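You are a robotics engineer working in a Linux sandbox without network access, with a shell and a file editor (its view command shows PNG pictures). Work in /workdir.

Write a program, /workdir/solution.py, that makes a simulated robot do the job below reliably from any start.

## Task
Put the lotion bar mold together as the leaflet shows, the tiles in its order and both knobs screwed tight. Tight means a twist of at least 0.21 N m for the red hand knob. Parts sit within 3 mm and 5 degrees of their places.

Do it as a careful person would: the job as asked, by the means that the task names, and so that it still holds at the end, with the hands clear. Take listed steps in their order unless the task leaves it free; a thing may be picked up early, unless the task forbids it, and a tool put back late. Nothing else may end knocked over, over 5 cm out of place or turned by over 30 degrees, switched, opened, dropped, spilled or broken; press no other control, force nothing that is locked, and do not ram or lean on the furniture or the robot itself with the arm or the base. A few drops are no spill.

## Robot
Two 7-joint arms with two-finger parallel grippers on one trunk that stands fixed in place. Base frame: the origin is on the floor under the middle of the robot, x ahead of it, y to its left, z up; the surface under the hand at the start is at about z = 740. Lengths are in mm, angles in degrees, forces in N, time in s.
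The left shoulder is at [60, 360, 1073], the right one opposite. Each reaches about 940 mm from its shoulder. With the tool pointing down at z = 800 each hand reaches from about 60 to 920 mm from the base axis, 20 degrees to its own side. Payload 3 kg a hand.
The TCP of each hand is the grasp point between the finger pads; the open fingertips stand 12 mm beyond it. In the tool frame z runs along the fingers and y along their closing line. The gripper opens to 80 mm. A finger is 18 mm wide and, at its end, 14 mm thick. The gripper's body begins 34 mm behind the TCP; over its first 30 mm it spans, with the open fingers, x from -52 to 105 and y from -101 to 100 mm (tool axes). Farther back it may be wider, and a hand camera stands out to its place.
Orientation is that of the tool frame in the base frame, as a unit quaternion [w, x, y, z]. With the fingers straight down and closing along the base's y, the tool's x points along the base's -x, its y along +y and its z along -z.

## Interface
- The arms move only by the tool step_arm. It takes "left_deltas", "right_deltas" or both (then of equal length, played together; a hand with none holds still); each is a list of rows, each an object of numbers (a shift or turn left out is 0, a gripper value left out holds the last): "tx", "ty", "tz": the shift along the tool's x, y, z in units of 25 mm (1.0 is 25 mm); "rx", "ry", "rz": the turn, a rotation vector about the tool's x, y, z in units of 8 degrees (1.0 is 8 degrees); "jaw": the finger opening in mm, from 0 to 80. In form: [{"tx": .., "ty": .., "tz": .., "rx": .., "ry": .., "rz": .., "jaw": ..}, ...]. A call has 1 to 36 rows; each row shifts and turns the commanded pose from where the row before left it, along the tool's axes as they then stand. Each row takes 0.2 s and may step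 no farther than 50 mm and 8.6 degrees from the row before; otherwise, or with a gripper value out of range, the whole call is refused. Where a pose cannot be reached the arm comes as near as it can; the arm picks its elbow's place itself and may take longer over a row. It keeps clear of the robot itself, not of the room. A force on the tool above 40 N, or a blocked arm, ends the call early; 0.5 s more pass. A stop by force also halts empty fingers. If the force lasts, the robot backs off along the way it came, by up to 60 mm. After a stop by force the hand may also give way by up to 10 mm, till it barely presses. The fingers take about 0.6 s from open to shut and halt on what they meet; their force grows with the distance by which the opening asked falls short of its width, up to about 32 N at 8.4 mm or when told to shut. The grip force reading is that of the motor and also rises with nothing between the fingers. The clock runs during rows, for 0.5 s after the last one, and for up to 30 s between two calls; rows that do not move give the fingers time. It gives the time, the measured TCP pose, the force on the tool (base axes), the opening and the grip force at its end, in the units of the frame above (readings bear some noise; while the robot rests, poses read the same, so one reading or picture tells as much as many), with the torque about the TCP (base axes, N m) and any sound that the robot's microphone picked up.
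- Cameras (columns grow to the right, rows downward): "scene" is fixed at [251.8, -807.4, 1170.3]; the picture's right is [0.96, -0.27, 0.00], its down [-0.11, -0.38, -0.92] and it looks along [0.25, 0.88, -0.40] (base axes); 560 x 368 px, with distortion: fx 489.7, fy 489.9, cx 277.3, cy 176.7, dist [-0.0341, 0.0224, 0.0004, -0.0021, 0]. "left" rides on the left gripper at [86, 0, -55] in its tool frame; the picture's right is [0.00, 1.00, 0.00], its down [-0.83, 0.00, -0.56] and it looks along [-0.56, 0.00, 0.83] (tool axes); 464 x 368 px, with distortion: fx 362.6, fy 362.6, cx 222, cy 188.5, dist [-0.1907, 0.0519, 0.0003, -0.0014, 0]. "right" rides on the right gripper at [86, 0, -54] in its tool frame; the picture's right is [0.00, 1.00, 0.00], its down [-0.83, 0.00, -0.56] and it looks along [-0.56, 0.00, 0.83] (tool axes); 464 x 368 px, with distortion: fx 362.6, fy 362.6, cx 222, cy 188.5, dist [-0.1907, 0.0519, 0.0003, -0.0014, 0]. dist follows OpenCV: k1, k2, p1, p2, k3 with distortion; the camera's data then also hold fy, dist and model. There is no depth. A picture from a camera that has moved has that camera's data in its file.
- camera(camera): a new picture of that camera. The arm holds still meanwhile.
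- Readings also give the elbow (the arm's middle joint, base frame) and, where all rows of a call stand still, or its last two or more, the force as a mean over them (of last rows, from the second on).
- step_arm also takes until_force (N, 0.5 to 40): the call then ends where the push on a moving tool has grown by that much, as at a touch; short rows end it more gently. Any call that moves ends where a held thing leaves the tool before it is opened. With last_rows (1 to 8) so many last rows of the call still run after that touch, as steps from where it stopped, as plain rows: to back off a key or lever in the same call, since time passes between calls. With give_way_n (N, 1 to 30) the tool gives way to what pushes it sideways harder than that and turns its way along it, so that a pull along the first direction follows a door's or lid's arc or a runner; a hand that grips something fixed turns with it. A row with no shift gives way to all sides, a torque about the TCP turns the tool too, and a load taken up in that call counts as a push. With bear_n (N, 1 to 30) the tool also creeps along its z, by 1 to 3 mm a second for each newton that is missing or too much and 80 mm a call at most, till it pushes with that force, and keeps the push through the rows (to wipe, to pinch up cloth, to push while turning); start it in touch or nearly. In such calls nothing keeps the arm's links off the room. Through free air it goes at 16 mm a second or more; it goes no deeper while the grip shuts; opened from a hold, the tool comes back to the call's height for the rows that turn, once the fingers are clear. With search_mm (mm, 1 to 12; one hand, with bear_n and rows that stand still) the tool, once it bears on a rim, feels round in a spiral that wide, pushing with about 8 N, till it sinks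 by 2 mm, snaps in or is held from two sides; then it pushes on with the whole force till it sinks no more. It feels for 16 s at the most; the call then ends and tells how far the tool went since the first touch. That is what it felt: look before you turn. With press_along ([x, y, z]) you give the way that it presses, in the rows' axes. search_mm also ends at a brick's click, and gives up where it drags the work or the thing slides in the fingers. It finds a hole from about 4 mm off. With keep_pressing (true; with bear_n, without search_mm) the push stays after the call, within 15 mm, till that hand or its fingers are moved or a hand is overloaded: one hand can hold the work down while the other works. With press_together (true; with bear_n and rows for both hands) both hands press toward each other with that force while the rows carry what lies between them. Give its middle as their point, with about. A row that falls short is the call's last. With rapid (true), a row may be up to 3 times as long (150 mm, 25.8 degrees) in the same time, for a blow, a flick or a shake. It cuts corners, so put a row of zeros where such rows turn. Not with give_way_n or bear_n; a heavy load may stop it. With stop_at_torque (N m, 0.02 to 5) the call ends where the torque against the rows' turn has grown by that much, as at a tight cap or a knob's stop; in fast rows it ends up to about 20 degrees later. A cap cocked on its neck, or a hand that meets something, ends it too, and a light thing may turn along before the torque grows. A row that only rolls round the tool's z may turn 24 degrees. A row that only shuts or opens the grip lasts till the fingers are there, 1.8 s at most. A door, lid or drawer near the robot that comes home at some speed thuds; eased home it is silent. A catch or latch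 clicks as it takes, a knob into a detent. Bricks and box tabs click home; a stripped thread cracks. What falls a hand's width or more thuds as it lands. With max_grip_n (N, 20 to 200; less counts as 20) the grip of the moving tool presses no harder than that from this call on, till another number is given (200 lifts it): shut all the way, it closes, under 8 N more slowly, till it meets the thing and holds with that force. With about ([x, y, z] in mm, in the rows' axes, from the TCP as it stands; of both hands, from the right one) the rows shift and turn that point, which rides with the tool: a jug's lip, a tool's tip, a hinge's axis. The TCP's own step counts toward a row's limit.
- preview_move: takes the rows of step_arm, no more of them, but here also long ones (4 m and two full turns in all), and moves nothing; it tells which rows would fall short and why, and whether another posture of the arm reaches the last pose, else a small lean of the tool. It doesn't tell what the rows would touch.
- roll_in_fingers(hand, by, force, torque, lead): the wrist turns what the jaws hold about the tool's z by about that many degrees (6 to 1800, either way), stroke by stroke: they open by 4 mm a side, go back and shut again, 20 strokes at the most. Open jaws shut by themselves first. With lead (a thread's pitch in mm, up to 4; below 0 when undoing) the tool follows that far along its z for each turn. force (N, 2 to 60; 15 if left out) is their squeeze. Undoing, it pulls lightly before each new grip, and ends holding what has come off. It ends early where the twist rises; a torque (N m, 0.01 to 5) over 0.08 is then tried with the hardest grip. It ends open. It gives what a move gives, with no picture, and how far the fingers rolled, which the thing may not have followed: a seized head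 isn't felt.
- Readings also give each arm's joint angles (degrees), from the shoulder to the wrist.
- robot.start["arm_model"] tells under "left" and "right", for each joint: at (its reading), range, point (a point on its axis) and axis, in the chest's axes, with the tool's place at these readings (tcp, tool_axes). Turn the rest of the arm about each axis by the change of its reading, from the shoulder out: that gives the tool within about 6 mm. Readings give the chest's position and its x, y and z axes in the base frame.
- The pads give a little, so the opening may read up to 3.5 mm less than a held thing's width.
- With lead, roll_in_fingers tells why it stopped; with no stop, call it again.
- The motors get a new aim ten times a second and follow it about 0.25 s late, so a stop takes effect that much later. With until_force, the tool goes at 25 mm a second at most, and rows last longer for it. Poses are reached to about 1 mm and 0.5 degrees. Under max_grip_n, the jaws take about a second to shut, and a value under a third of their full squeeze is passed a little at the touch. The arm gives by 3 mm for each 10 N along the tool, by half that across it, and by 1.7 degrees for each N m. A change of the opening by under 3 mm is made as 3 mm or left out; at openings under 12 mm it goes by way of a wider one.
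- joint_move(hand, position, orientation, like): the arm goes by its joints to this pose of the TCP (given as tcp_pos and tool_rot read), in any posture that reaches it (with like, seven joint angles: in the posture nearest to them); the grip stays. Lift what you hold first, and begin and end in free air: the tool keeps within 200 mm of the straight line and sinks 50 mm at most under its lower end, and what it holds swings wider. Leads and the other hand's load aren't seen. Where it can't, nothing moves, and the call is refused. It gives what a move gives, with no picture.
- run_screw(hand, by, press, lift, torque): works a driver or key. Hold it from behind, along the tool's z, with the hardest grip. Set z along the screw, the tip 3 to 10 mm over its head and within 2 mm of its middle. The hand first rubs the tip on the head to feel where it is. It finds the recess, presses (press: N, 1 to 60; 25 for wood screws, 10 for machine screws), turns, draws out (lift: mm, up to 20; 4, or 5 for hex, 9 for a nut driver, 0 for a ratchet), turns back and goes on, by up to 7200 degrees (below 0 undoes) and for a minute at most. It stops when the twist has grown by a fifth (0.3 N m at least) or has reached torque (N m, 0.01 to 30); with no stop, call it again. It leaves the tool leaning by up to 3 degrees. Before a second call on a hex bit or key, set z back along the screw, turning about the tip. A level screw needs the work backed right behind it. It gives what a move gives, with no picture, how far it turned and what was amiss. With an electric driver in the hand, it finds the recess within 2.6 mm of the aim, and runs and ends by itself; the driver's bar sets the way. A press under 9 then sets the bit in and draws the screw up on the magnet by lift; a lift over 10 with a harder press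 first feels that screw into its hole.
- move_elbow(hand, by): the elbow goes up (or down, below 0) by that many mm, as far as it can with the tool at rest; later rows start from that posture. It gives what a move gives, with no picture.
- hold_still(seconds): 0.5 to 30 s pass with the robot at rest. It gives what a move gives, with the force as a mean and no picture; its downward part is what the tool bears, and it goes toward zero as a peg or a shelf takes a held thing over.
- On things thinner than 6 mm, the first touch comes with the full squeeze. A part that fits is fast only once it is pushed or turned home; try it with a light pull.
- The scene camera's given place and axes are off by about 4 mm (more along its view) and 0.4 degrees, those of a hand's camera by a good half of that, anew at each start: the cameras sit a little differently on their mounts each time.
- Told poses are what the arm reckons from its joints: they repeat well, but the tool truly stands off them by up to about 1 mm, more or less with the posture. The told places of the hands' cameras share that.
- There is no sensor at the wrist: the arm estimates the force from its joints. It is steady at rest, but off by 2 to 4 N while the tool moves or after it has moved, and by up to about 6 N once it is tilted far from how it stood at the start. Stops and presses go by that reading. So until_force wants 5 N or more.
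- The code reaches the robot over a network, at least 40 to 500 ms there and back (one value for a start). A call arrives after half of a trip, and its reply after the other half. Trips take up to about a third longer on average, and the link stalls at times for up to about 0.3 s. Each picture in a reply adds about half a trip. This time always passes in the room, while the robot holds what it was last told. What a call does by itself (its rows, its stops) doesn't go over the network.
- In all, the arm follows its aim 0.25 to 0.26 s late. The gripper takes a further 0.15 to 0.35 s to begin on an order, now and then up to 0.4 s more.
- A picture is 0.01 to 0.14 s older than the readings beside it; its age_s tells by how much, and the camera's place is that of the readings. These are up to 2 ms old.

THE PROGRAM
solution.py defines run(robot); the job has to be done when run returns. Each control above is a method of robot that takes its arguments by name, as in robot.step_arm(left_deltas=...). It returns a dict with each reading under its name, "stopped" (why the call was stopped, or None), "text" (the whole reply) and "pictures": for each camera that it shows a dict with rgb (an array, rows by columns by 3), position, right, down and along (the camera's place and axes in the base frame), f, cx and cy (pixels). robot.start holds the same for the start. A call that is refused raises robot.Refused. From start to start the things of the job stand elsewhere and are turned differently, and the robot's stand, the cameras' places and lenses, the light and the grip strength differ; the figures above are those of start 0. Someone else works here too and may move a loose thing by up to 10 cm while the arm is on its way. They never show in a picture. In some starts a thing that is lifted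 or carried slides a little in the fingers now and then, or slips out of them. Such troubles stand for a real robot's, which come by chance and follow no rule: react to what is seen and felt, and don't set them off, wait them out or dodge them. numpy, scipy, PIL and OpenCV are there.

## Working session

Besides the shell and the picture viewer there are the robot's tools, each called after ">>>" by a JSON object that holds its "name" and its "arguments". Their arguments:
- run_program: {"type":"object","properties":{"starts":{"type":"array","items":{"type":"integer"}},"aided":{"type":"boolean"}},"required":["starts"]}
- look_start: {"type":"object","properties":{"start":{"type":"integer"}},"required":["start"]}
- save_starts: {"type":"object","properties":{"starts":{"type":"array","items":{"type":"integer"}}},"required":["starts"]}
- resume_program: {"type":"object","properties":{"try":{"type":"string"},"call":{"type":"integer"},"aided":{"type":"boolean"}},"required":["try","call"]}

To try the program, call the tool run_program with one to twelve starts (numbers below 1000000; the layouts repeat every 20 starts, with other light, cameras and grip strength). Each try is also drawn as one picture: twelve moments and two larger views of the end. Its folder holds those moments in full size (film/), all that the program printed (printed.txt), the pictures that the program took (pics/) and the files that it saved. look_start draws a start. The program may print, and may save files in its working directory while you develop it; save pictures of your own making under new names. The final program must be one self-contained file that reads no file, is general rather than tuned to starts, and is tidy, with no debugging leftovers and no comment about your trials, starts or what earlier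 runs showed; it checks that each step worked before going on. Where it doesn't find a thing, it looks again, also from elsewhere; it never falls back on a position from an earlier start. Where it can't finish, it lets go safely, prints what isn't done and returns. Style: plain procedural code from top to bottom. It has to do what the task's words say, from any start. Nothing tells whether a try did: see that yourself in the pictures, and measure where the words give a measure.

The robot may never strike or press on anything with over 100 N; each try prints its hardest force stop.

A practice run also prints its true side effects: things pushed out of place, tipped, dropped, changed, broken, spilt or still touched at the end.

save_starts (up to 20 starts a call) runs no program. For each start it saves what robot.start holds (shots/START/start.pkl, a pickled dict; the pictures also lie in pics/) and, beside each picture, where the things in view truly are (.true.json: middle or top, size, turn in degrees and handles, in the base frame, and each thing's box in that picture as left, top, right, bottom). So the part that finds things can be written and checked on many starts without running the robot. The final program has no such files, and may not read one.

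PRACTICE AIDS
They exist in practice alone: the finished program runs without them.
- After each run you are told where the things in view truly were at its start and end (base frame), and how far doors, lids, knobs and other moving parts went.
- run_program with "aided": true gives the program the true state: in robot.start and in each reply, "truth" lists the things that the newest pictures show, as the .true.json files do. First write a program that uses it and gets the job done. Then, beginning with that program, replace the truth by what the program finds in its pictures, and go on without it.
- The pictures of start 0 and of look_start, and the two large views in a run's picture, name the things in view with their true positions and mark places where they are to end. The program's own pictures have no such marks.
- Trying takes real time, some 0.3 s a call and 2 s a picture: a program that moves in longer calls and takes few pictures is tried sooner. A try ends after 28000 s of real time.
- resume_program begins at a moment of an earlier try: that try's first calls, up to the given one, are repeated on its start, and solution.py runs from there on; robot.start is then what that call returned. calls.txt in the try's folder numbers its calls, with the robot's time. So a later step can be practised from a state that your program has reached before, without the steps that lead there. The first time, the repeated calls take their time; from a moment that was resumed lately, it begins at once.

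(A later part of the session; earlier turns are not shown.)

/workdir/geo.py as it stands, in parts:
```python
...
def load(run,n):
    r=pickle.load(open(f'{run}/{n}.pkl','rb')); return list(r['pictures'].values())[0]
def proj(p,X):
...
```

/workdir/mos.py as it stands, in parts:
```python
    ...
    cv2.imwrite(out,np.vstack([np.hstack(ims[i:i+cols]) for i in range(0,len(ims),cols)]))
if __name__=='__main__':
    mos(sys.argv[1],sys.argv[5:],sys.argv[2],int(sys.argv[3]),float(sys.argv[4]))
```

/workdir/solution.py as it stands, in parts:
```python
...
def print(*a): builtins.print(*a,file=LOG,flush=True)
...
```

View /workdir/tmp/a.png

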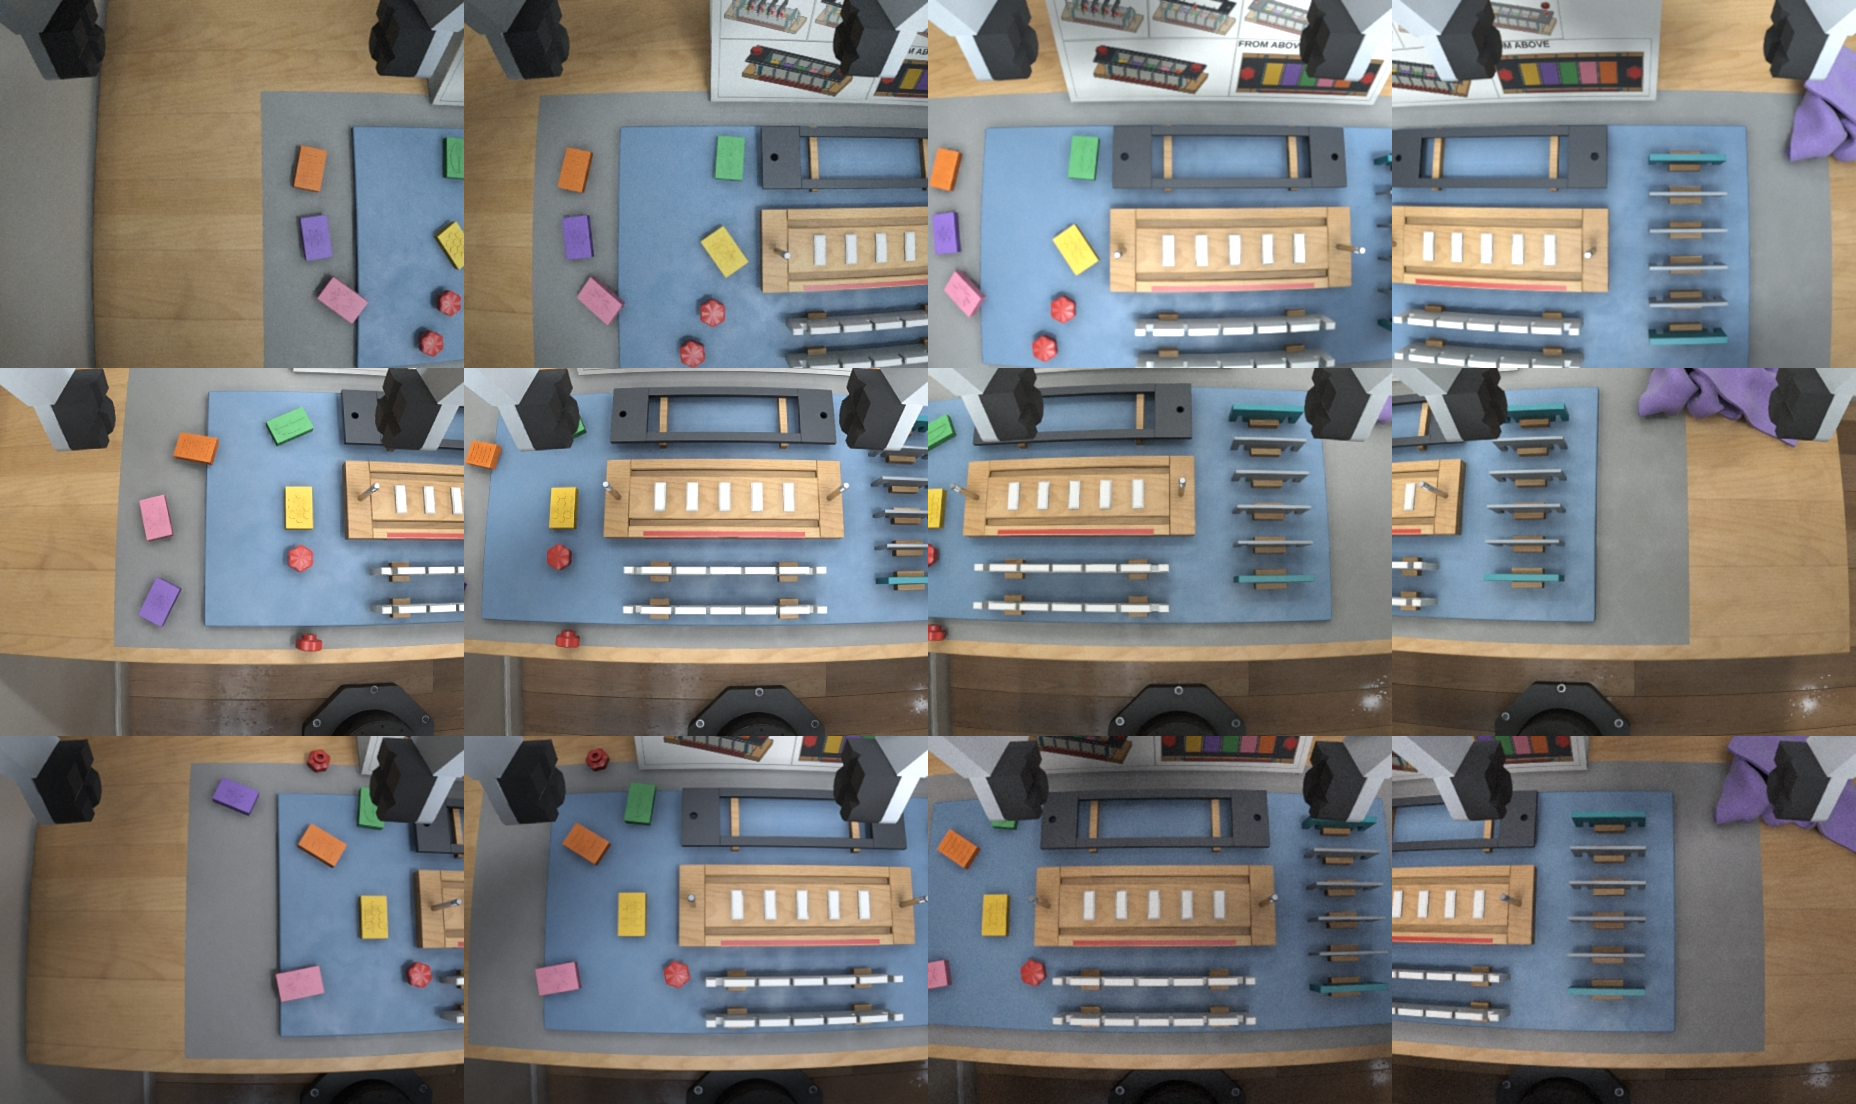

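```bash
cd /workdir; python3 -c "
from geo import *
from scipy.spatial.transform import Rotation as Rot
np.set_printoptions(suppress=True,linewidth=200)
for s in (0,1,3,6):
  for h in ('left','right'):
    A=[];b=[];E=[]
    for n in [f'{h}_c{i}' for i in range(5)]+[f's{h[0]}1',f's{h[0]}2']:
        r=pickle.load(open(f'runs/006_start{s}/{n}.pkl','rb'));p=r['pictures'][h];q=r['read'][h+'_tool_rot']
        R=Rot.from_quat(q[1:]+q[:1]).as_matrix();C=np.array([p['right'],p['down'],p['along']]).T
        R2=C@Rot.from_euler('zyx',[90,-34.26,0],degrees=True).as_matrix().T
        A.append(np.c_[R2,np.eye(3)]);b.append(p['position']-r['read'][h+'_tcp_pos'])
        E.append(Rot.from_matrix(R2@R.T).as_rotvec(degrees=True))
        if s==0: print(n,(b[-1]-R2@[85.8,0,-54.6]).round(2),E[-1].round(2))
    A=np.vstack(A);b=np.hstack(b);x=np.linalg.lstsq(A,b,rcond=None)[0]
    print(s,h,x.round(2),np.std(A@x-b).round(2),np.mean(E,0).round(2))
"
```

```text
left_c0 [-0.27 -0.38 -0.45] [ 0.06  0.   -0.08]
left_c1 [-0.59 -0.41 -0.19] [ 0.09 -0.01  0.06]
left_c2 [-0.5  -0.25 -0.52] [ 0.07 -0.02  0.02]
left_c3 [-0.62 -0.18 -0.62] [ 0.02 -0.13 -0.03]
left_c4 [-0.62 -0.09 -0.52] [-0.01 -0.14  0.03]
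sl1 [-0.36 -0.14 -0.32] [-0.05 -0.1  -0.02]
sl2 [-0.53  0.24 -0.6 ] [-0.05 -0.11 -0.08]
0 left [ 85.73   0.   -54.75  -0.56  -0.16  -0.59] 0.15 [ 0.02 -0.07 -0.01]
right_c0 [ 0.44 -0.95  0.26] [ 0.04 -0.01 -0.06]
right_c1 [ 0.19 -0.54  0.62] [ 0.09 -0.11  0.02]
right_c2 [ 0.28 -0.63  0.34] [-0.04 -0.06 -0.08]
right_c3 [-0.05 -0.66  0.61] [-0.07 -0.09 -0.1 ]
right_c4 [ 0.08 -0.8   0.69] [ 0.13 -0.04  0.06]
sr1 [ 0.11 -0.91  0.58] [ 0.07  0.04 -0.04]
sr2 [ 0.33 -0.51  0.52] [-0.02 -0.02 -0.02]
0 right [ 85.71  -0.01 -54.64   0.13  -0.73   0.5 ] 0.15 [ 0.03 -0.04 -0.03]
1 left [ 85.68   0.2  -54.82  -0.07  -0.61  -0.71] 0.2 [ 0.09 -0.06  0.06]
1 right [ 85.51   0.11 -54.     0.77  -0.35   1.15] 0.14 [ 0.06 -0.03  0.09]
3 left [ 85.83  -0.02 -54.85   0.39   0.76  -0.72] 0.14 [ 0.15 -0.    0.01]
3 right [ 85.72  -0.18 -54.93  -0.53   0.65   0.17] 0.12 [ 0.12 -0.06 -0.01]
6 left [ 85.68   0.1  -54.31  -0.51   0.26  -0.22] 0.09 [0.01 0.08 0.06]
6 right [ 85.64   0.13 -54.47  -0.65  -0.33   0.31] 0.11 [-0.02  0.15  0.07]
```

```bash
cd /workdir
mkdir -p src; cat > src/a_geom.py <<'E'
"""Puts the lotion bar mold together: tiles, walls, ends, dividers, clamp frame, knobs.

Lengths are in mm and angles in degrees. A pose is a 4 x 4 matrix. Every part is
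found by its colour, and measured by fitting its edges to the hand cameras' pictures.
"""
import itertools

import cv2
import numpy as np
from scipy import ndimage
from scipy.spatial.transform import Rotation


# ---------------------------------------------------------------- poses

def shift(x=0.0, y=0.0, z=0.0):
    pose = np.eye(4)
    pose[:3, 3] = x, y, z
    return pose


def turn(x=0.0, y=0.0, z=0.0):
    """The pose that turns by this rotation vector."""
    pose = np.eye(4)
    pose[:3, :3] = Rotation.from_rotvec([x, y, z], degrees=True).as_matrix()
    return pose


def inverse(pose):
    back = np.eye(4)
    back[:3, :3] = pose[:3, :3].T
    back[:3, 3] = -pose[:3, :3].T @ pose[:3, 3]
    return back


def apply(pose, points):
    return np.asarray(points, float) @ pose[:3, :3].T + pose[:3, 3]


def rotation_vector(pose):
    return Rotation.from_matrix(pose[:3, :3]).as_rotvec(degrees=True)


def difference(pose, other):
    """Shift and turn that lead from other to pose, in base axes."""
    return np.r_[pose[:3, 3] - other[:3, 3], rotation_vector(pose @ inverse(other))]


def nudged(pose, step):
    """The pose shifted and turned about its own origin, in base axes."""
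    moved = turn(*step[3:]) @ pose
    moved[:3, 3] = pose[:3, 3] + step[:3]
    return moved


def heading(pose):
    return np.degrees(np.arctan2(pose[1, 0], pose[0, 0]))


def lean(pose):
    return np.degrees(np.arccos(np.clip(pose[2, 2], -1, 1)))


def wrapped(angle, period=360.0):
    return (angle + period / 2) % period - period / 2


def flat_pose(x, y, z, yaw):
    return shift(x, y, z) @ turn(z=yaw)


def length(vector):
    return float(np.linalg.norm(vector))


E
cat > src/b_models.py <<'E'
# ---------------------------------------------------------------- the parts' shapes
# A shape holds points on its edges, the edges' directions, and boxes that fill it.
# Its origin is the middle of its underside, its x runs along its length.

BASE_TOP = 18.0
STUD_AT, STUD_TOP = 133.0, 79.0
PITCH = 40.0
WALL_AT, WALL_FOOT, WALL_HEIGHT = 32.0, 12.0, 44.0
END_AT = 102.0
PLATE_HEIGHT = 38.0
MOLD_TOP = BASE_TOP + PLATE_HEIGHT
FRAME_THICK = 8.0
TILE_THICK = 12.0


def line(start, end, spacing=2.0, margin=1.0):
    start, end = np.array(start, float), np.array(end, float)
    size = length(end - start)
    along = (end - start) / size
    count = max(1, int(round((size - 2 * margin) / spacing)))
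    steps = margin + (np.arange(count) + 0.5) * (size - 2 * margin) / count
    return np.c_[start + steps[:, None] * along, np.tile(along, (count, 1))]


def outline(corners, spacing=2.0):
    return [line(a, b, spacing) for a, b in zip(corners, corners[1:] + corners[:1])]


def rectangle(x0, x1, y0, y1, z, spacing=2.0):
    return outline([(x0, y0, z), (x1, y0, z), (x1, y1, z), (x0, y1, z)], spacing)


def uprights(x0, x1, y0, y1, z0, z1, spacing=2.0):
    return [line((x, y, z0), (x, y, z1), spacing) for x in (x0, x1) for y in (y0, y1)]


def circle(x, y, z, radius, count):
    a = np.arange(count) * 2 * np.pi / count
    return [np.c_[x + radius * np.cos(a), y + radius * np.sin(a), z + 0 * a, -np.sin(a), np.cos(a), 0 * a]]


def shape(edges, boxes):
    samples = np.vstack(edges) if edges else np.zeros((0, 6))
    return {"points": samples[:, :3], "along": samples[:, 3:],
            "edge": np.repeat(np.arange(len(edges)), [len(e) for e in edges]),
            "boxes": np.array(boxes, float).reshape(-1, 3, 2)}


def base_shape():
    edges = rectangle(-150, 150, -50, 50, BASE_TOP, 3) + rectangle(-100, 100, -49, -43, BASE_TOP, 3)
    for i in range(-2, 3):
        edges += rectangle(i * PITCH - 7, i * PITCH + 7, -18, 18, BASE_TOP + 1.5)
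    studs = [(x - 4, x + 4, -4, 4, BASE_TOP, STUD_TOP) for x in (-STUD_AT, STUD_AT)]
    return shape(edges, [(-150, 150, -50, 50, 0, BASE_TOP)] + studs)


def tile_shape():
    box = (-27, 27, -17, 17)
    edges = rectangle(*box, TILE_THICK) + rectangle(*box, 0) + uprights(*box, 0, TILE_THICK)
    return shape(edges, [box + (0, TILE_THICK)])


def wall_shape():
    ends = [-118, -106.3, -97.7, -62.3, -57.7, -22.3, -17.7]
    ends += [-x for x in reversed(ends)]
    top = WALL_HEIGHT - 0.6
    edges, boxes = rectangle(-118, 118, -4, 4, 0, 5), [(-118, 118, -4, 4, 0, 25)]
    for x0, x1 in zip(ends[::2], ends[1::2]):
        edges += [line((x0, y, top), (x1, y, top), 3) for y in (-3.8, 3.8)]
        edges += [line((x, -4, top), (x, 4, top), 1) for x in (x0 + 0.2, x1 - 0.2)]
        edges += uprights(x0, x1, -4, 4, 25, top, 3)
        boxes.append((x0, x1, -4, 4, 25, top))
    return shape(edges + uprights(-118, 118, -4, 4, 0, 25), boxes)


def plate_shape(thickness):
    half = thickness / 2
    edges = [line((-46, y, PLATE_HEIGHT), (46, y, PLATE_HEIGHT)) for y in (-half, half)]
    edges += [line((x, -half, PLATE_HEIGHT), (x, half, PLATE_HEIGHT), 0.4) for x in (-46, 46)]
    edges += uprights(-46, 46, -half, half, 1, PLATE_HEIGHT)
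    boxes = [(-46, 46, -half, half, 19, PLATE_HEIGHT)]
    for x0, x1 in ((-46, -36.3), (-27.7, 27.7), (36.3, 46)):
        edges += [line((x0, y, 0.5), (x1, y, 0.5)) for y in (-half, half)]
        boxes.append((x0, x1, -half, half, 0.5, 19))
    for x0, x1 in ((-36.3, -27.7), (27.7, 36.3)):
        edges += uprights(x0, x1, -half, half, 1, 19)
        edges += [line((x0, y, 19), (x1, y, 19)) for y in (-half, half)]
    return shape(edges, boxes)


def frame_shape():
    edges = rectangle(-148, 148, -39, 39, FRAME_THICK, 3) + rectangle(-148, 148, -39, 39, 0, 3)
    edges += rectangle(-100, 100, -27, 27, FRAME_THICK, 3) + rectangle(-100, 100, -27, 27, 0, 3)
    for x in (-STUD_AT, STUD_AT):
        edges += circle(x, 0, FRAME_THICK, 5, 20)
    boxes = [(-148, -100, -39, 39), (100, 148, -39, 39), (-100, 100, -39, -27), (-100, 100, 27, 39)]
    return shape(edges, [box + (0, FRAME_THICK) for box in boxes])


def finger_shape(opening):
    """Both fingers in the tool frame, a little larger than they are."""
    half = opening / 2
    boxes = []
    for side in (-1, 1):
        boxes.append((-10, 10, *sorted((side * (half - 0.5), side * (half + 16))), -9, 12.5))
        boxes.append((-12, 12, *sorted((side * (half + 4), side * (half + 28))), -34, -3))
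    return shape([], boxes)


SHAPES = {"base": base_shape(), "tile": tile_shape(), "wall": wall_shape(), "end": plate_shape(8.0),
          "divider": plate_shape(4.0), "frame": frame_shape()}


E
cat > src/c_fit.py <<'E'
# ---------------------------------------------------------------- pictures and edge fitting

MOUNT = shift(85.7, 0, -54.6) @ turn(y=-34.26) @ turn(z=90)


def make_view(picture, opening, mount):
    """A hand camera's picture with the poses of the tool and the camera."""
    told = np.eye(4)
    told[:3, :3] = Rotation.from_matrix(np.c_[picture["right"], picture["down"], picture["along"]]).as_matrix()
    told[:3, 3] = picture["position"]
    tool = told @ inverse(MOUNT)
    rgb = np.asarray(picture["rgb"], np.float32)
    return {"rgb": rgb, "smooth": cv2.GaussianBlur(rgb, (0, 0), 0.7), "tool": tool, "camera": tool @ mount,
            "opening": opening, "focal": np.array([picture["f"], picture["fy"]]),
            "centre": np.array([picture["cx"], picture["cy"]]), "dist": np.array(picture["dist"], float)}


def project(view, points):
    """Pixels of points; those that are out of sight come to lie far outside the picture."""
    local = apply(inverse(view["camera"]), points)
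    depth = np.maximum(local[..., 2], 1e-3)
    x, y = np.clip(local[..., 0] / depth, -1.5, 1.5), np.clip(local[..., 1] / depth, -1.5, 1.5)
    k1, k2, p1, p2, k3 = view["dist"]
    r2 = x * x + y * y
    radial = 1 + r2 * (k1 + r2 * (k2 + r2 * k3))
    bent = np.stack([x * radial + 2 * p1 * x * y + p2 * (r2 + 2 * x * x),
                     y * radial + p1 * (r2 + 2 * y * y) + 2 * p2 * x * y], -1)
    bent[local[..., 2] < 5] = 9
    return bent * view["focal"] + view["centre"]


def on_level(view, pixels, z):
    """Where the sight lines of pixels meet the level z."""
    matrix = np.array([[view["focal"][0], 0, view["centre"][0]], [0, view["focal"][1], view["centre"][1]], [0, 0, 1]])
    plain = cv2.undistortPoints(np.asarray(pixels, float).reshape(-1, 1, 2), matrix, view["dist"]).reshape(-1, 2)
    rays = np.c_[plain, np.ones(len(plain))] @ view["camera"][:3, :3].T
    eye = view["camera"][:3, 3]
    return eye + rays * ((z - eye[2]) / rays[:, 2:])


def in_picture(view, pixels, margin):
    height, width = view["rgb"].shape[:2]
    return ((pixels >= margin) & (pixels <= [width - 1 - margin, height - 1 - margin])).all(-1)


def sample(image, pixels):
    """The image's values at an array of rows by columns of pixels."""
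    pixels = pixels.astype(np.float32)
    return cv2.remap(image, pixels[..., 0], pixels[..., 1], cv2.INTER_LINEAR, borderMode=cv2.BORDER_REPLICATE)


def hidden(view, points, form, pose, grow):
    """Which points the shape at this pose hides from the camera."""
    back = inverse(pose)
    start = apply(back, points)
    way = apply(back, view["camera"][:3, 3]) - start
    way[np.abs(way) < 1e-9] = 1e-9
    covered = np.zeros(len(start), bool)
    for box in form["boxes"]:
        a, b = (box[:, 0] - grow - start) / way, (box[:, 1] + grow - start) / way
        enter, leave = np.minimum(a, b).max(1), np.maximum(a, b).min(1)
        covered |= (enter < leave) & (leave > 0) & (enter < 1)
    return covered


def in_sight(view, points, others, margin=3):
    """Which points lie in the picture, clear of the fingers and of the other (shape, pose) pairs."""
    clear = in_picture(view, project(view, points), margin)
    clear &= ~hidden(view, points, finger_shape(view["opening"]), view["tool"], 1.0)
    for form, pose in others:
        clear &= ~hidden(view, points, form, pose, 0.8)
    return clear


def edge_probes(view, form, pose, others, reach):
    """Edge points in sight, how the pixel across the edge changes with them, and the contrast across."""
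    points = apply(pose, form["points"])
    keep = in_sight(view, points, others, 4) & ~hidden(view, points, form, pose, -0.05)
    points, along = points[keep], form["along"][keep] @ pose[:3, :3].T
    pixels = project(view, points)
    slope = np.stack([(project(view, points + 0.1 * axis) - pixels) / 0.1 for axis in np.eye(3)], -1)
    tangent = np.einsum("nij,nj->ni", slope, along)
    size = np.linalg.norm(tangent, axis=1)
    tangent /= np.maximum(size, 1e-9)[:, None]
    normal = tangent[:, ::-1] * [1, -1]
    offsets = np.arange(-reach - 0.5, reach + 0.6, 0.5)
    probes = {"points": points, "pixels": pixels, "normal": normal, "edge": form["edge"][keep],
              "slope": np.einsum("ni,nij->nj", normal, slope), "offsets": offsets[1:-1],
              "contrast": np.zeros((len(points), len(offsets) - 2))}
    if len(points):
        across = pixels[:, None] + offsets[:, None] * normal[:, None]
        colours = sum(sample(view["smooth"], across + t * tangent[:, None]) for t in (-1.2, 0, 1.2)) / 3
        change = colours[:, 2:] - colours[:, :-2]
        grey = change.mean(-1)
        tint = np.linalg.norm(change - grey[..., None], axis=-1)
        probes["contrast"] = np.hypot(grey, 1.5 * tint) / (colours[:, 1:-1].mean(-1) + 40)
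        probes["contrast"] *= (size > 0.25 * np.linalg.norm(slope[:, 0], axis=1))[:, None]
    return probes


def nearest_edges(probes, spread):
    """For each probe the offset in pixels of the edge that it sees best, and a weight."""
    contrast, offsets = probes["contrast"], probes["offsets"]
    middle = contrast[:, 1:-1]
    peak = (middle >= contrast[:, :-2]) & (middle > contrast[:, 2:]) & (middle > 0.015)
    score = peak * np.sqrt(middle) * np.exp(-0.5 * (offsets[1:-1] / spread) ** 2)
    best, rows = score.argmax(1), np.arange(len(contrast))
    before, at, after = contrast[rows, best], contrast[rows, best + 1], contrast[rows, best + 2]
    fine = np.clip(0.5 * (before - after) / np.minimum(before - 2 * at + after, -1e-9), -1, 1)
    return offsets[best + 1] + 0.5 * fine, peak[rows, best] * at ** 2 / (at ** 2 + 0.04 ** 2)


def pose_slopes(probes, origin):
    """Pixels across each edge for a mm of shift and for a degree of turn about origin."""
    return np.c_[probes["slope"], np.radians(np.cross(probes["points"] - origin, probes["slope"]))]


def robust(offset, weight, spread):
    return weight / (1 + (offset / (0.5 * spread)) ** 2) ** 2


E
cat > build.sh <<'E'
#!/bin/bash
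# usage: build.sh [extra files]  -> solution.py
cd /workdir; cat src/[a-z]_*.py "$@" > solution.py
E
chmod +x build.sh
cat > dv.py <<'E'
import glob,pickle,json,sys,time
for f in sorted(glob.glob('/workdir/src/[a-z]_*.py')): exec(compile(open(f).read(),f,'exec'))
np.set_printoptions(suppress=True,linewidth=200,precision=2)
def lv(run,n,mount=None):
    r=pickle.load(open(f'{run}/{n}.pkl','rb')); h,p=list(r['pictures'].items())[0]
    return make_view(p,r['read'][h+'_width'] if 'read' in r else 80,MOUNT if mount is None else mount)
def draw(view,items,scale=2,others=(),rot=True):
    im=cv2.resize(view['rgb'].astype(np.uint8)[:,:,::-1],None,fx=scale,fy=scale,interpolation=cv2.INTER_CUBIC)
    for i,(form,pose) in enumerate(items):
        pr=edge_probes(view,form,pose,[o for j,o in enumerate(items) if j!=i]+list(others),3)
        if not len(pr['points']): continue
        off,w=nearest_edges(pr,1.5)
        for p,o,ww in zip(pr['pixels'],off,w):
            q=(p+0.5)*scale-0.5
            cv2.circle(im,(int(q[0]*16),int(q[1]*16)),14,(0,255,0) if abs(o)<0.8 and ww>0.2 else (0,0,255),-1,cv2.LINE_AA,4)
    return cv2.rotate(im,cv2.ROTATE_180) if rot else im
def sheet(ims,out,cols):
    ims=list(ims)
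    while len(ims)%cols: ims.append(ims[0]*0)
    cv2.imwrite(out,np.vstack([np.hstack(ims[i:i+cols]) for i in range(0,len(ims),cols)]))
E
cat > t_cal.py <<'E'
from dv import *
def cal(views,base,form,sig_view=0.3):
    mount=MOUNT.copy(); n=len(views); extra=np.zeros((n,3))
    for spread in (8,8,5,5,3,2,1.5,1,1,1):
        N=12+3*n
        H=np.zeros((N,N));b=np.zeros(N)
        for i,v in enumerate(views):
            v['camera']=shift(*extra[i])@v['tool']@mount
            pr=edge_probes(v,form,base,[],int(2*spread)+1); off,w=nearest_edges(pr,spread); w=robust(off,w,spread)
            J=np.zeros((len(off),N)); J[:,:6]=pose_slopes(pr,base[:3,3])
            Jc=-pose_slopes(pr,v['camera'][:3,3]); R=v['tool'][:3,:3]
            J[:,6:9]=Jc[:,:3]@R; J[:,9:12]=Jc[:,3:]@R; J[:,12+3*i:15+3*i]=Jc[:,:3]
            H+=J.T@(J*w[:,None]); b+=J.T@(w*off)
            v['stat']=(len(off),round(np.mean((abs(off)<0.8)&(w>0)),2),round(np.sqrt((w*off**2).sum()/w.sum()),2))
        sig=np.r_[50,50,5,0.15,0.15,20, 2.5,2.5,2.5,.3,.3,.3,[sig_view]*(3*n)]
        cur=np.r_[0,0,base[2,3]-750,np.degrees(-base[1,2]),np.degrees(base[0,2]),0,difference(mount,MOUNT),extra.ravel()]
        st=np.linalg.solve(H+np.diag(1/sig**2),b-cur/sig**2)
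        base=nudged(base,st[:6]);mount=nudged(mount,st[6:12]);extra+=st[12:].reshape(-1,3)
    return base,mount,extra
B={0:(511,-60,-90),1:(661,140,-90),3:(611,40,-90),6:(602,-41,88)}
if __name__=='__main__':
  for s in B:
    for h in ('left','right'):
        views=[lv(f'runs/006_start{s}',f'{h}_c{i}') for i in range(5)]
        b0=flat_pose(B[s][0],B[s][1],750,B[s][2])
        base,mount,extra=cal(views,b0,SHAPES['base'])
        print(s,h,'base',difference(base,b0),'mount',difference(mount,MOUNT),'ex',np.abs(extra).max().round(2),[v['stat'][1:] for v in views][:2])
        if s==0 and h=='left': sheet([draw(v,[(SHAPES['base'],base)]) for v in views[1:3]],'tmp/a.png',2)
E
python3 t_cal.py | sed 's/np.float64//g'
```

```text
0 left base [-0.78  0.36  3.24  0.    0.2   0.42] mount [-0.43 -1.39  0.92  0.12 -0.03 -0.09] ex 0.48 [((0.86), (0.26)), ((0.9), (0.25))]
0 right base [ 0.32 -0.47  3.77  0.02  0.09  0.12] mount [-0.11 -0.11  0.54  0.05  0.07 -0.01] ex 0.47 [((0.82), (0.28)), ((0.88), (0.26))]
1 left base [-0.43 -0.86  3.96  0.02  0.2   0.18] mount [ 0.07  0.58 -0.98 -0.04 -0.23 -0.21] ex 0.48 [((0.9), (0.26)), ((0.89), (0.24))]
1 right base [-0.56  1.74 -2.03 -0.19 -0.02  0.13] mount [-3.11  2.42  7.16 -0.04  0.68 -0.21] ex 1.67 [((0.73), (0.27)), ((0.47), (0.37))]
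3 left base [0.38 1.4  2.7  0.09 0.17 0.2 ] mount [-3.78 -2.02  1.29  0.01 -0.11 -0.15] ex 0.61 [((0.84), (0.26)), ((0.9), (0.23))]
3 right base [-1.1   1.37  3.23  0.08  0.09  0.01] mount [ 1.28  1.99 -1.63 -0.13 -0.06  0.01] ex 0.28 [((0.84), (0.26)), ((0.89), (0.23))]
6 left base [-1.34 -0.5   3.33  0.04  0.22 -0.2 ] mount [-1.7  -0.83 -2.4   0.29 -0.23 -0.1 ] ex 0.34 [((0.89), (0.25)), ((0.82), (0.27))]
6 right base [-0.99 -0.89  4.13  0.02  0.19 -0.38] mount [-0.16 -2.42 -0.42 -0.06 -0.2   0.04] ex 0.32 [((0.87), (0.24)), ((0.83), (0.27))]
```

View /workdir/tmp/a.png

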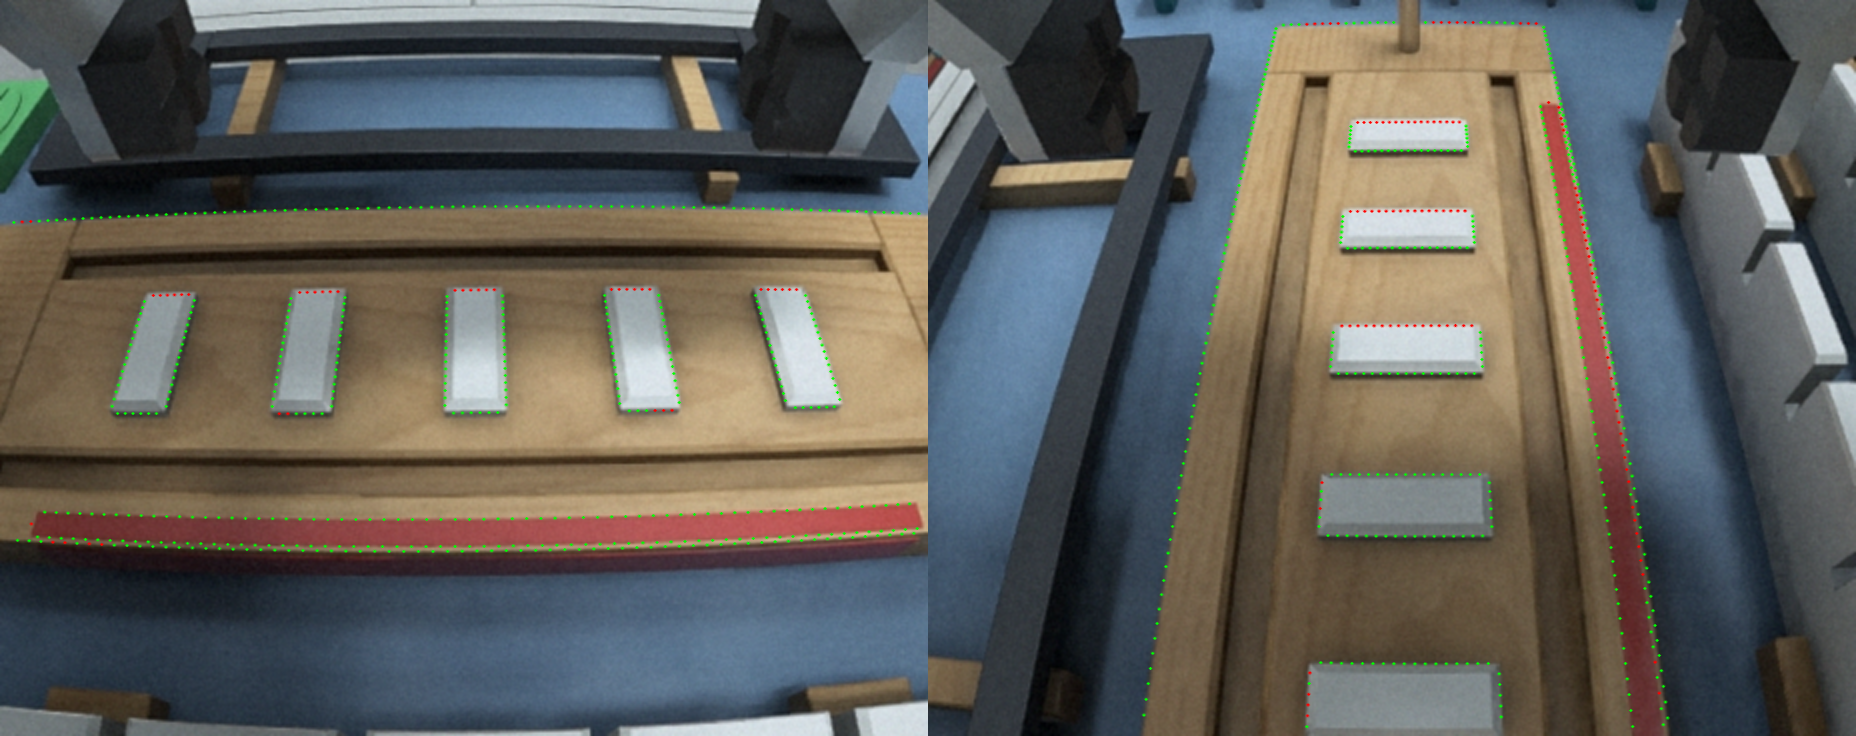

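```bash
cd /workdir; python3 - <<'E'
import re
s=open('src/b_models.py').read()
s=s.replace('''def line(start, end, spacing=2.0, margin=1.0):
''','''def line(start, end, spacing=2.0, facing=(0, 0, 0), margin=1.0):
    """Points on a straight edge; with facing, it counts only when seen from that side."""
''').replace("np.tile(along, (count, 1))]","np.tile(np.r_[along, facing], (count, 1))]")
s=s.replace("-np.sin(a), np.cos(a), 0 * a]]","-np.sin(a), np.cos(a), np.zeros((count, 4))]]")
s=s.replace("np.zeros((0, 6))","np.zeros((0, 9))").replace('"along": samples[:, 3:],','"along": samples[:, 3:6], "facing": samples[:, 6:],')
s=s.replace('''def uprights(''','''def bevelled(x0, x1, y0, y1, z, bevel, spacing=2.0):
    """The outline of a top with bevelled edges: a bevel's foot where it is seen, else its head."""
    edges = []
    for inset, height, side in ((0, z - bevel, 1), (bevel, z, -1)):
        a, b, c, d = x0 + inset, x1 - inset, y0 + inset, y1 - inset
        edges += [line((a, y, height), (b, y, height), spacing, (0, side * s, side)) for y, s in ((c, -1), (d, 1))]
        edges += [line((x, c, height), (x, d, height), spacing / 2, (side * s, 0, side)) for x, s in ((a, -1), (b, 1))]
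    return edges


def uprights(''',1)
open('src/b_models.py','w').write(s)
s=open('src/c_fit.py').read()
s=s.replace('''    points, along = points[keep]''','''    keep &= (form["facing"] * (apply(inverse(pose), view["camera"][:3, 3]) - form["points"])).sum(1) >= 0
    points, along = points[keep]''')
s=s.replace('"edge": form["edge"][keep],','"edge": form["edge"][keep], "keep": keep,')
open('src/c_fit.py','w').write(s)
E
cat > t_geo.py <<'E'
from dv import *
P=dict(top=21,L=150,W=50,kz=3.5,kb=2,kx=7,ky=18,s0=-49,s1=-43,sl=100,sa=133,st=79,sr=4,wb=1,n1=2.3,n2=4.3,nd=25,ea=102,so=36.3,si=27.7,sh=19,fx=100,fy=27,fh=133,fr=5,g0=27.5,g1=36.5,gl=118.5)
def shapes(p):
    t=p['top']
    e=rectangle(-p['L'],p['L'],-p['W'],p['W'],t,3.1)+rectangle(-p['sl'],p['sl'],p['s0'],p['s1'],t,3.1)
    for i in range(-2,3): e+=bevelled(i*40-p['kx'],i*40+p['kx'],-p['ky'],p['ky'],t+p['kz'],p['kb'],2.13)
    for x in (-p['sa'],p['sa']):
        e+=circle(x,0,p['st'],p['sr']-0.5,12)
        for a in np.arange(24)*np.pi/12:
            pass
    base=shape(e,[(-p['L'],p['L'],-p['W'],p['W'],0,t)]+[(x-2,x+2,-2,2,t,p['st']) for x in (-p['sa'],p['sa'])])
    ends=[-118,-p['ea']-p['n2'],-p['ea']+p['n2'],-60-p['n1'],-60+p['n1'],-20-p['n1'],-20+p['n1']]; ends+=[-x for x in ends[::-1]]
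    e=[];bx=[(-118,118,-4,4,0,p['nd'])]
    for a,b in zip(ends[::2],ends[1::2]):
        e+=bevelled(a,b,-4,4,44,p['wb'],2.13)+uprights(a,b,-4,4,p['nd'],44-p['wb'],2.13); bx.append((a,b,-4,4,p['nd'],44-p['wb']))
    for a,b in zip(ends[1::2],ends[2::2]): e+=[line((a,y,p['nd']),(b,y,p['nd']),1.13) for y in (-4,4)]
    wall=shape(e,bx)
    def plate(th):
        h=th/2
        e=[line((-46,y,38),(46,y,38)) for y in (-h,h)]+[line((x,-h,38),(x,h,38),0.4) for x in (-46,46)]+uprights(-46,46,-h,h,1,38)
        bx=[(-46,46,-h,h,p['sh'],38)]+[(a,b,-h,h,0,p['sh']) for a,b in ((-46,-p['so']),(-p['si'],p['si']),(p['so'],46))]
        for a,b in ((-p['so'],-p['si']),(p['si'],p['so'])):
            e+=uprights(a,b,-h,h,2,p['sh'],2.13)+[line((a,y,p['sh']),(b,y,p['sh']),1.13) for y in (-h,h)]
        return shape(e,bx)
    e=rectangle(-148,148,-39,39,8,3)+rectangle(-p['fx'],p['fx'],-p['fy'],p['fy'],8,3.1)
    for x in (-p['fh'],p['fh']): e+=circle(x,0,8,p['fr'],20)
    fr=shape(e,[b+(0,8) for b in [(-148,-p['fx'],-39,39),(p['fx'],148,-39,39),(-100,100,-39,-p['fy']),(-100,100,p['fy'],39)]])
    return dict(base=base,wall=wall,end=plate(8),divider=plate(4),frame=fr)
items=[('base',flat_pose(511,-60,750,-90)),('wall',flat_pose(373,-60,750,-90)),('wall',flat_pose(419,-60,750,-90)),('frame',flat_pose(625,-60,762,-90))]+[('end' if i in(0,5) else 'divider',flat_pose(406+43*i,-305,750,-90)) for i in range(6)]
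names='base_top base_topR base_topM base_topL base_obL base_obR wall_topR wall_topL wall_obR wall_obL end_ob div_ob div_top div_side wall_side base_side frame_side'.split()
views=[lv('runs/004_start0',n) for n in names]+[lv('runs/006_start0',f'right_c{i}') for i in range(5)]+[lv('runs/006_start0',f'left_c{i}') for i in range(5)]+[lv('runs/004_start0','frame_top')]
K=list(P);n=len(views);cor=np.zeros((n,6))
for spread in (6,5,4,3,2,2,1.5,1.5,1,1,1):
    S0=shapes(P);dS=[]
    for k in K:
        q=dict(P);q[k]+=1e-4;S1=shapes(q);dS.append({m:(S1[m]['points']-S0[m]['points'])/1e-4 for m in S0})
    N=len(K)+6*n;H=np.zeros((N,N));b=np.zeros(N)
    for i,v in enumerate(views):
        v['camera']=nudged(v['tool']@MOUNT,cor[i])
        for j,(m,T) in enumerate(items):
            pr=edge_probes(v,S0[m],T,[(S0[a],c) for jj,(a,c) in enumerate(items) if jj!=j],int(2*spread)+1)
            if not len(pr['points']): continue
            off,w=nearest_edges(pr,spread);w=robust(off,w,spread)
            J=np.zeros((len(off),N))
            for a in range(len(K)): J[:,a]=((dS[a][m][pr['keep']]@T[:3,:3].T)*pr['slope']).sum(1)
            J[:,len(K)+6*i:len(K)+6*i+6]=-pose_slopes(pr,v['camera'][:3,3])
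            H+=J.T@(J*w[:,None]);b+=J.T@(w*off)
    sig=np.r_[[1.0 if spread<4 else 0.2]*len(K),np.tile([2,2,2,.2,.2,.2],n)];cur=np.r_[np.zeros(len(K)),cor.ravel()]
    st=np.linalg.solve(H+np.diag(1/sig**2),b-cur/sig**2)
    for a,k in enumerate(K): P[k]+=st[a]
    cor+=st[len(K):].reshape(-1,6)
print({k:round(float(v),2) for k,v in P.items()})
for i,v in enumerate(views):
    R=v['tool'][:3,:3]; print(i,(R.T@cor[i,:3]),R.T@cor[i,3:])
S0=shapes(P)
sheet([draw(views[i],[(S0[m],T) for m,T in items]) for i in (4,15)],'tmp/a.png',2)
E
python3 t_geo.py
```

```text
{'top': 20.53, 'L': 150.24, 'W': 50.33, 'kz': 6.3, 'kb': 3.41, 'kx': 7.16, 'ky': 18.21, 's0': -50.38, 's1': -43.08, 'sl': 100.02, 'sa': 133.0, 'st': 79.65, 'sr': 3.54, 'wb': 0.12, 'n1': 2.24, 'n2': 4.27, 'nd': 25.53, 'ea': 101.82, 'so': 36.63, 'si': 27.47, 'sh': 21.25, 'fx': 100.02, 'fy': 26.95, 'fh': 132.93, 'fr': 4.34, 'g0': 27.5, 'g1': 36.5, 'gl': 118.5}
0 [-0.19  1.45  0.4 ] [0.16 0.24 0.17]
1 [-0.    0.68  0.61] [0.11 0.16 0.18]
2 [-0.22  0.69  0.87] [0.09 0.15 0.19]
3 [0.03 0.63 0.55] [0.06 0.11 0.09]
4 [0.9  0.43 0.33] [-0.05  0.07  0.  ]
5 [0.32 0.07 0.7 ] [0.07 0.13 0.09]
6 [-0.39  0.86  0.08] [0.02 0.29 0.12]
7 [0.2  0.98 0.53] [0.13 0.21 0.09]
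8 [0.65 0.89 1.53] [ 0.1  -0.09  0.08]
9 [0.69 0.33 2.26] [ 0.12 -0.04  0.08]
10 [0.72 1.14 0.4 ] [0.3  0.04 0.11]
11 [-0.15  0.74  0.11] [0.15 0.38 0.11]
12 [0.24 0.69 0.78] [0.1  0.17 0.1 ]
13 [-0.94  0.45  0.63] [-0.04  0.16  0.14]
14 [-0.65  0.21  0.8 ] [-0.09  0.14  0.21]
15 [-0.43 -0.06  0.76] [-0.07  0.12  0.16]
16 [-1.03 -0.    1.4 ] [-0.17  0.02  0.1 ]
17 [0.48 0.9  0.55] [0.12 0.13 0.1 ]
18 [0.39 0.82 0.8 ] [0.12 0.1  0.16]
19 [-0.95 -0.22  0.12] [-0.2   0.22  0.13]
20 [-1.18  0.47  0.53] [0.02 0.15 0.11]
21 [ 0.46 -0.05  0.47] [0.13 0.15 0.07]
22 [-0.77 -0.75  0.34] [0.06 0.02 0.31]
23 [-0.83 -1.09  0.84] [ 0.08 -0.05  0.33]
24 [-0.92 -0.04  0.37] [ 0.16 -0.03  0.27]
25 [-0.62 -0.24  0.64] [-0.03 -0.08  0.3 ]
26 [-0.6  -1.72  0.26] [-0.03  0.14  0.33]
27 [-0.5  -1.03  1.24] [-0.01 -0.1   0.31]
```

View /workdir/tmp/a.png

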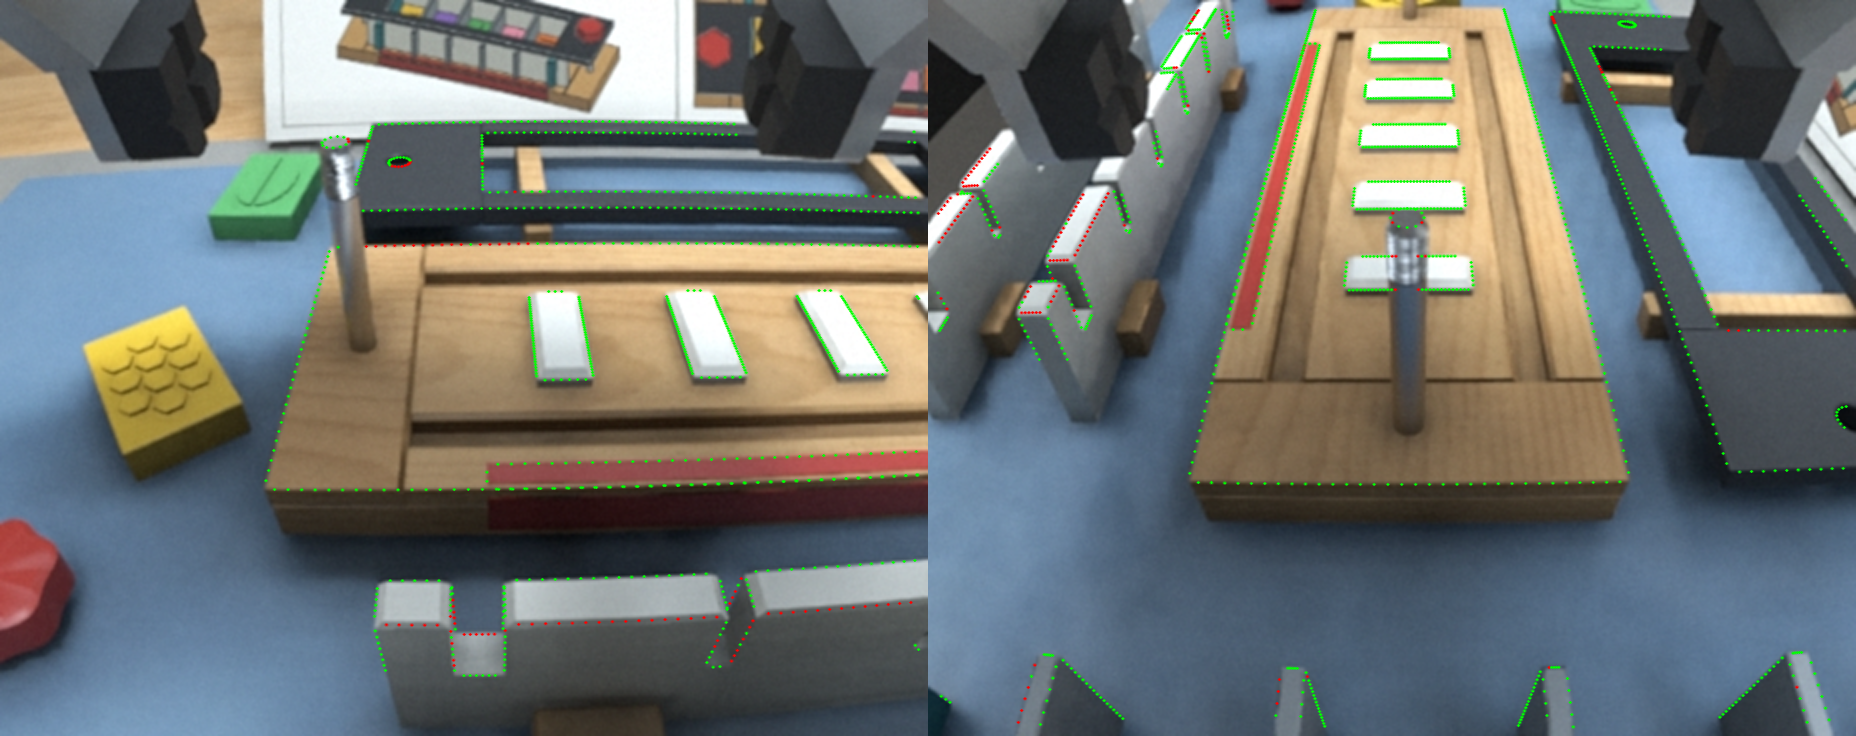

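```bash
cd /workdir; python3 - <<'E'
s=open('src/b_models.py').read()
s=s.replace("BASE_TOP = 18.0","BASE_TOP = 20.0").replace("32.0, 12.0, 44.0","32.0, 14.0, 44.0")
s=s.replace('''    edges = rectangle(-150, 150, -50, 50, BASE_TOP, 3) + rectangle(-100, 100, -49, -43, BASE_TOP, 3)
''','''    edges = rectangle(-150.1, 150.1, -50.1, 50.1, BASE_TOP, 3) + [line((-100, -43, BASE_TOP), (100, -43, BASE_TOP), 3)]
''').replace("rectangle(i * PITCH - 7, i * PITCH + 7, -18, 18, BASE_TOP + 1.5)","bevelled(i * PITCH - 7.1, i * PITCH + 7.1, -18.1, 18.1, BASE_TOP + 5, 2.0)")
s=s.replace('''    top = WALL_HEIGHT - 0.6
''','''    top = WALL_HEIGHT - 1
''').replace('''        edges += [line((x0, y, top), (x1, y, top), 3) for y in (-3.8, 3.8)]
        edges += [line((x, -4, top), (x, 4, top), 1) for x in (x0 + 0.2, x1 - 0.2)]
        edges += uprights(x0, x1, -4, 4, 25, top, 3)
''','''        edges += bevelled(x0, x1, -4, 4, WALL_HEIGHT, 1.0, 2.5) + uprights(x0, x1, -4, 4, 25, top, 3)
''')
s=s.replace("half, 19, PLATE","half, 21, PLATE").replace("0.5, 19))","0.5, 21))").replace("half, 1, 19)","half, 2, 21)").replace("y, 19), (x1, y, 19)","y, 21), (x1, y, 21)").replace("36.3","36.5").replace("27.7","27.5").replace("FRAME_THICK, 5, 20","FRAME_THICK, 4.5, 20")
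open('src/b_models.py','w').write(s)
E
cat > t_fing.py <<'E'
from t_cal import *
ims=[]
M={}
for s in B:
    for h in ('left','right'):
        views=[lv(f'runs/006_start{s}',f'{h}_c{i}') for i in range(5)]
        if s==1 and h=='right': continue
        b0=flat_pose(B[s][0],B[s][1],750,B[s][2])
        base,mount,extra=cal(views,b0,SHAPES['base'])
        print(s,h,'base',difference(base,b0),'mount',difference(mount,MOUNT),'ex',np.abs(extra).max().round(2),[float(v['stat'][2]) for v in views])
        M[s,h]=mount
        v=views[2]; v['camera']=v['tool']@mount
        Y=np.r_[np.arange(-60,-34,0.1),np.arange(34,60,0.1)];Z=np.arange(-12,16,0.1)
        X=np.stack(np.broadcast_arrays(9.,Y[None],Z[:,None]),-1)
        im=sample(v['rgb'],project(v,apply(v['tool'],X)))
        im=(255*(im/255)**0.6).astype(np.uint8)[:,:,::-1].copy()
        for y in (-55,-50,-45,-40,40,45,50,55): im[::4,np.abs(Y-y).argmin()]=(0,255,255)
        for z in (-8,0,12): im[np.abs(Z-z).argmin(),::4]=(0,255,255)
        ims.append(im)
pickle.dump(M,open('tmp/M.pkl','wb'))
sheet(ims[:6],'tmp/a.png',3)
E
python3 t_fing.py
```

```text
0 left base [-0.47  0.59  0.64  0.08 -0.16  0.2 ] mount [-0.66 -1.17  0.48 -0.01  0.05  0.12] ex 0.15 [0.18, 0.17, 0.2, 0.15, 0.2]
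0 right base [ 0.64 -0.61  1.26  0.01 -0.23  0.15] mount [-0.48 -0.06 -0.01  0.14  0.17 -0.04] ex 0.16 [0.22, 0.2, 0.21, 0.21, 0.2]
1 left base [-0.09 -0.61  1.12  0.11 -0.14 -0.03] mount [-0.14  0.62 -1.14 -0.23 -0.18 -0.02] ex 0.26 [0.17, 0.17, 0.17, 0.17, 0.17]
3 left base [ 0.68  1.58 -0.1   0.14 -0.21  0.  ] mount [-3.94 -1.89  1.13 -0.12 -0.07  0.03] ex 0.29 [0.19, 0.18, 0.19, 0.19, 0.19]
3 right base [-0.77  1.23  0.69  0.08 -0.21  0.08] mount [ 0.97  2.04 -2.23 -0.02  0.04 -0.04] ex 0.18 [0.18, 0.16, 0.2, 0.2, 0.19]
6 left base [-0.05  0.01  2.83 -0.02  0.04 -0.34] mount [-1.55  0.29 -4.95  0.25 -0.15  0.  ] ex 1.1 [0.2, 0.18, 0.19, 0.18, 0.17]
6 right base [-0.62 -1.11  1.37 -0.06  0.01 -0.2 ] mount [-0.45 -2.42 -0.74  0.11 -0.12 -0.12] ex 0.24 [0.19, 0.16, 0.2, 0.19, 0.18]
```

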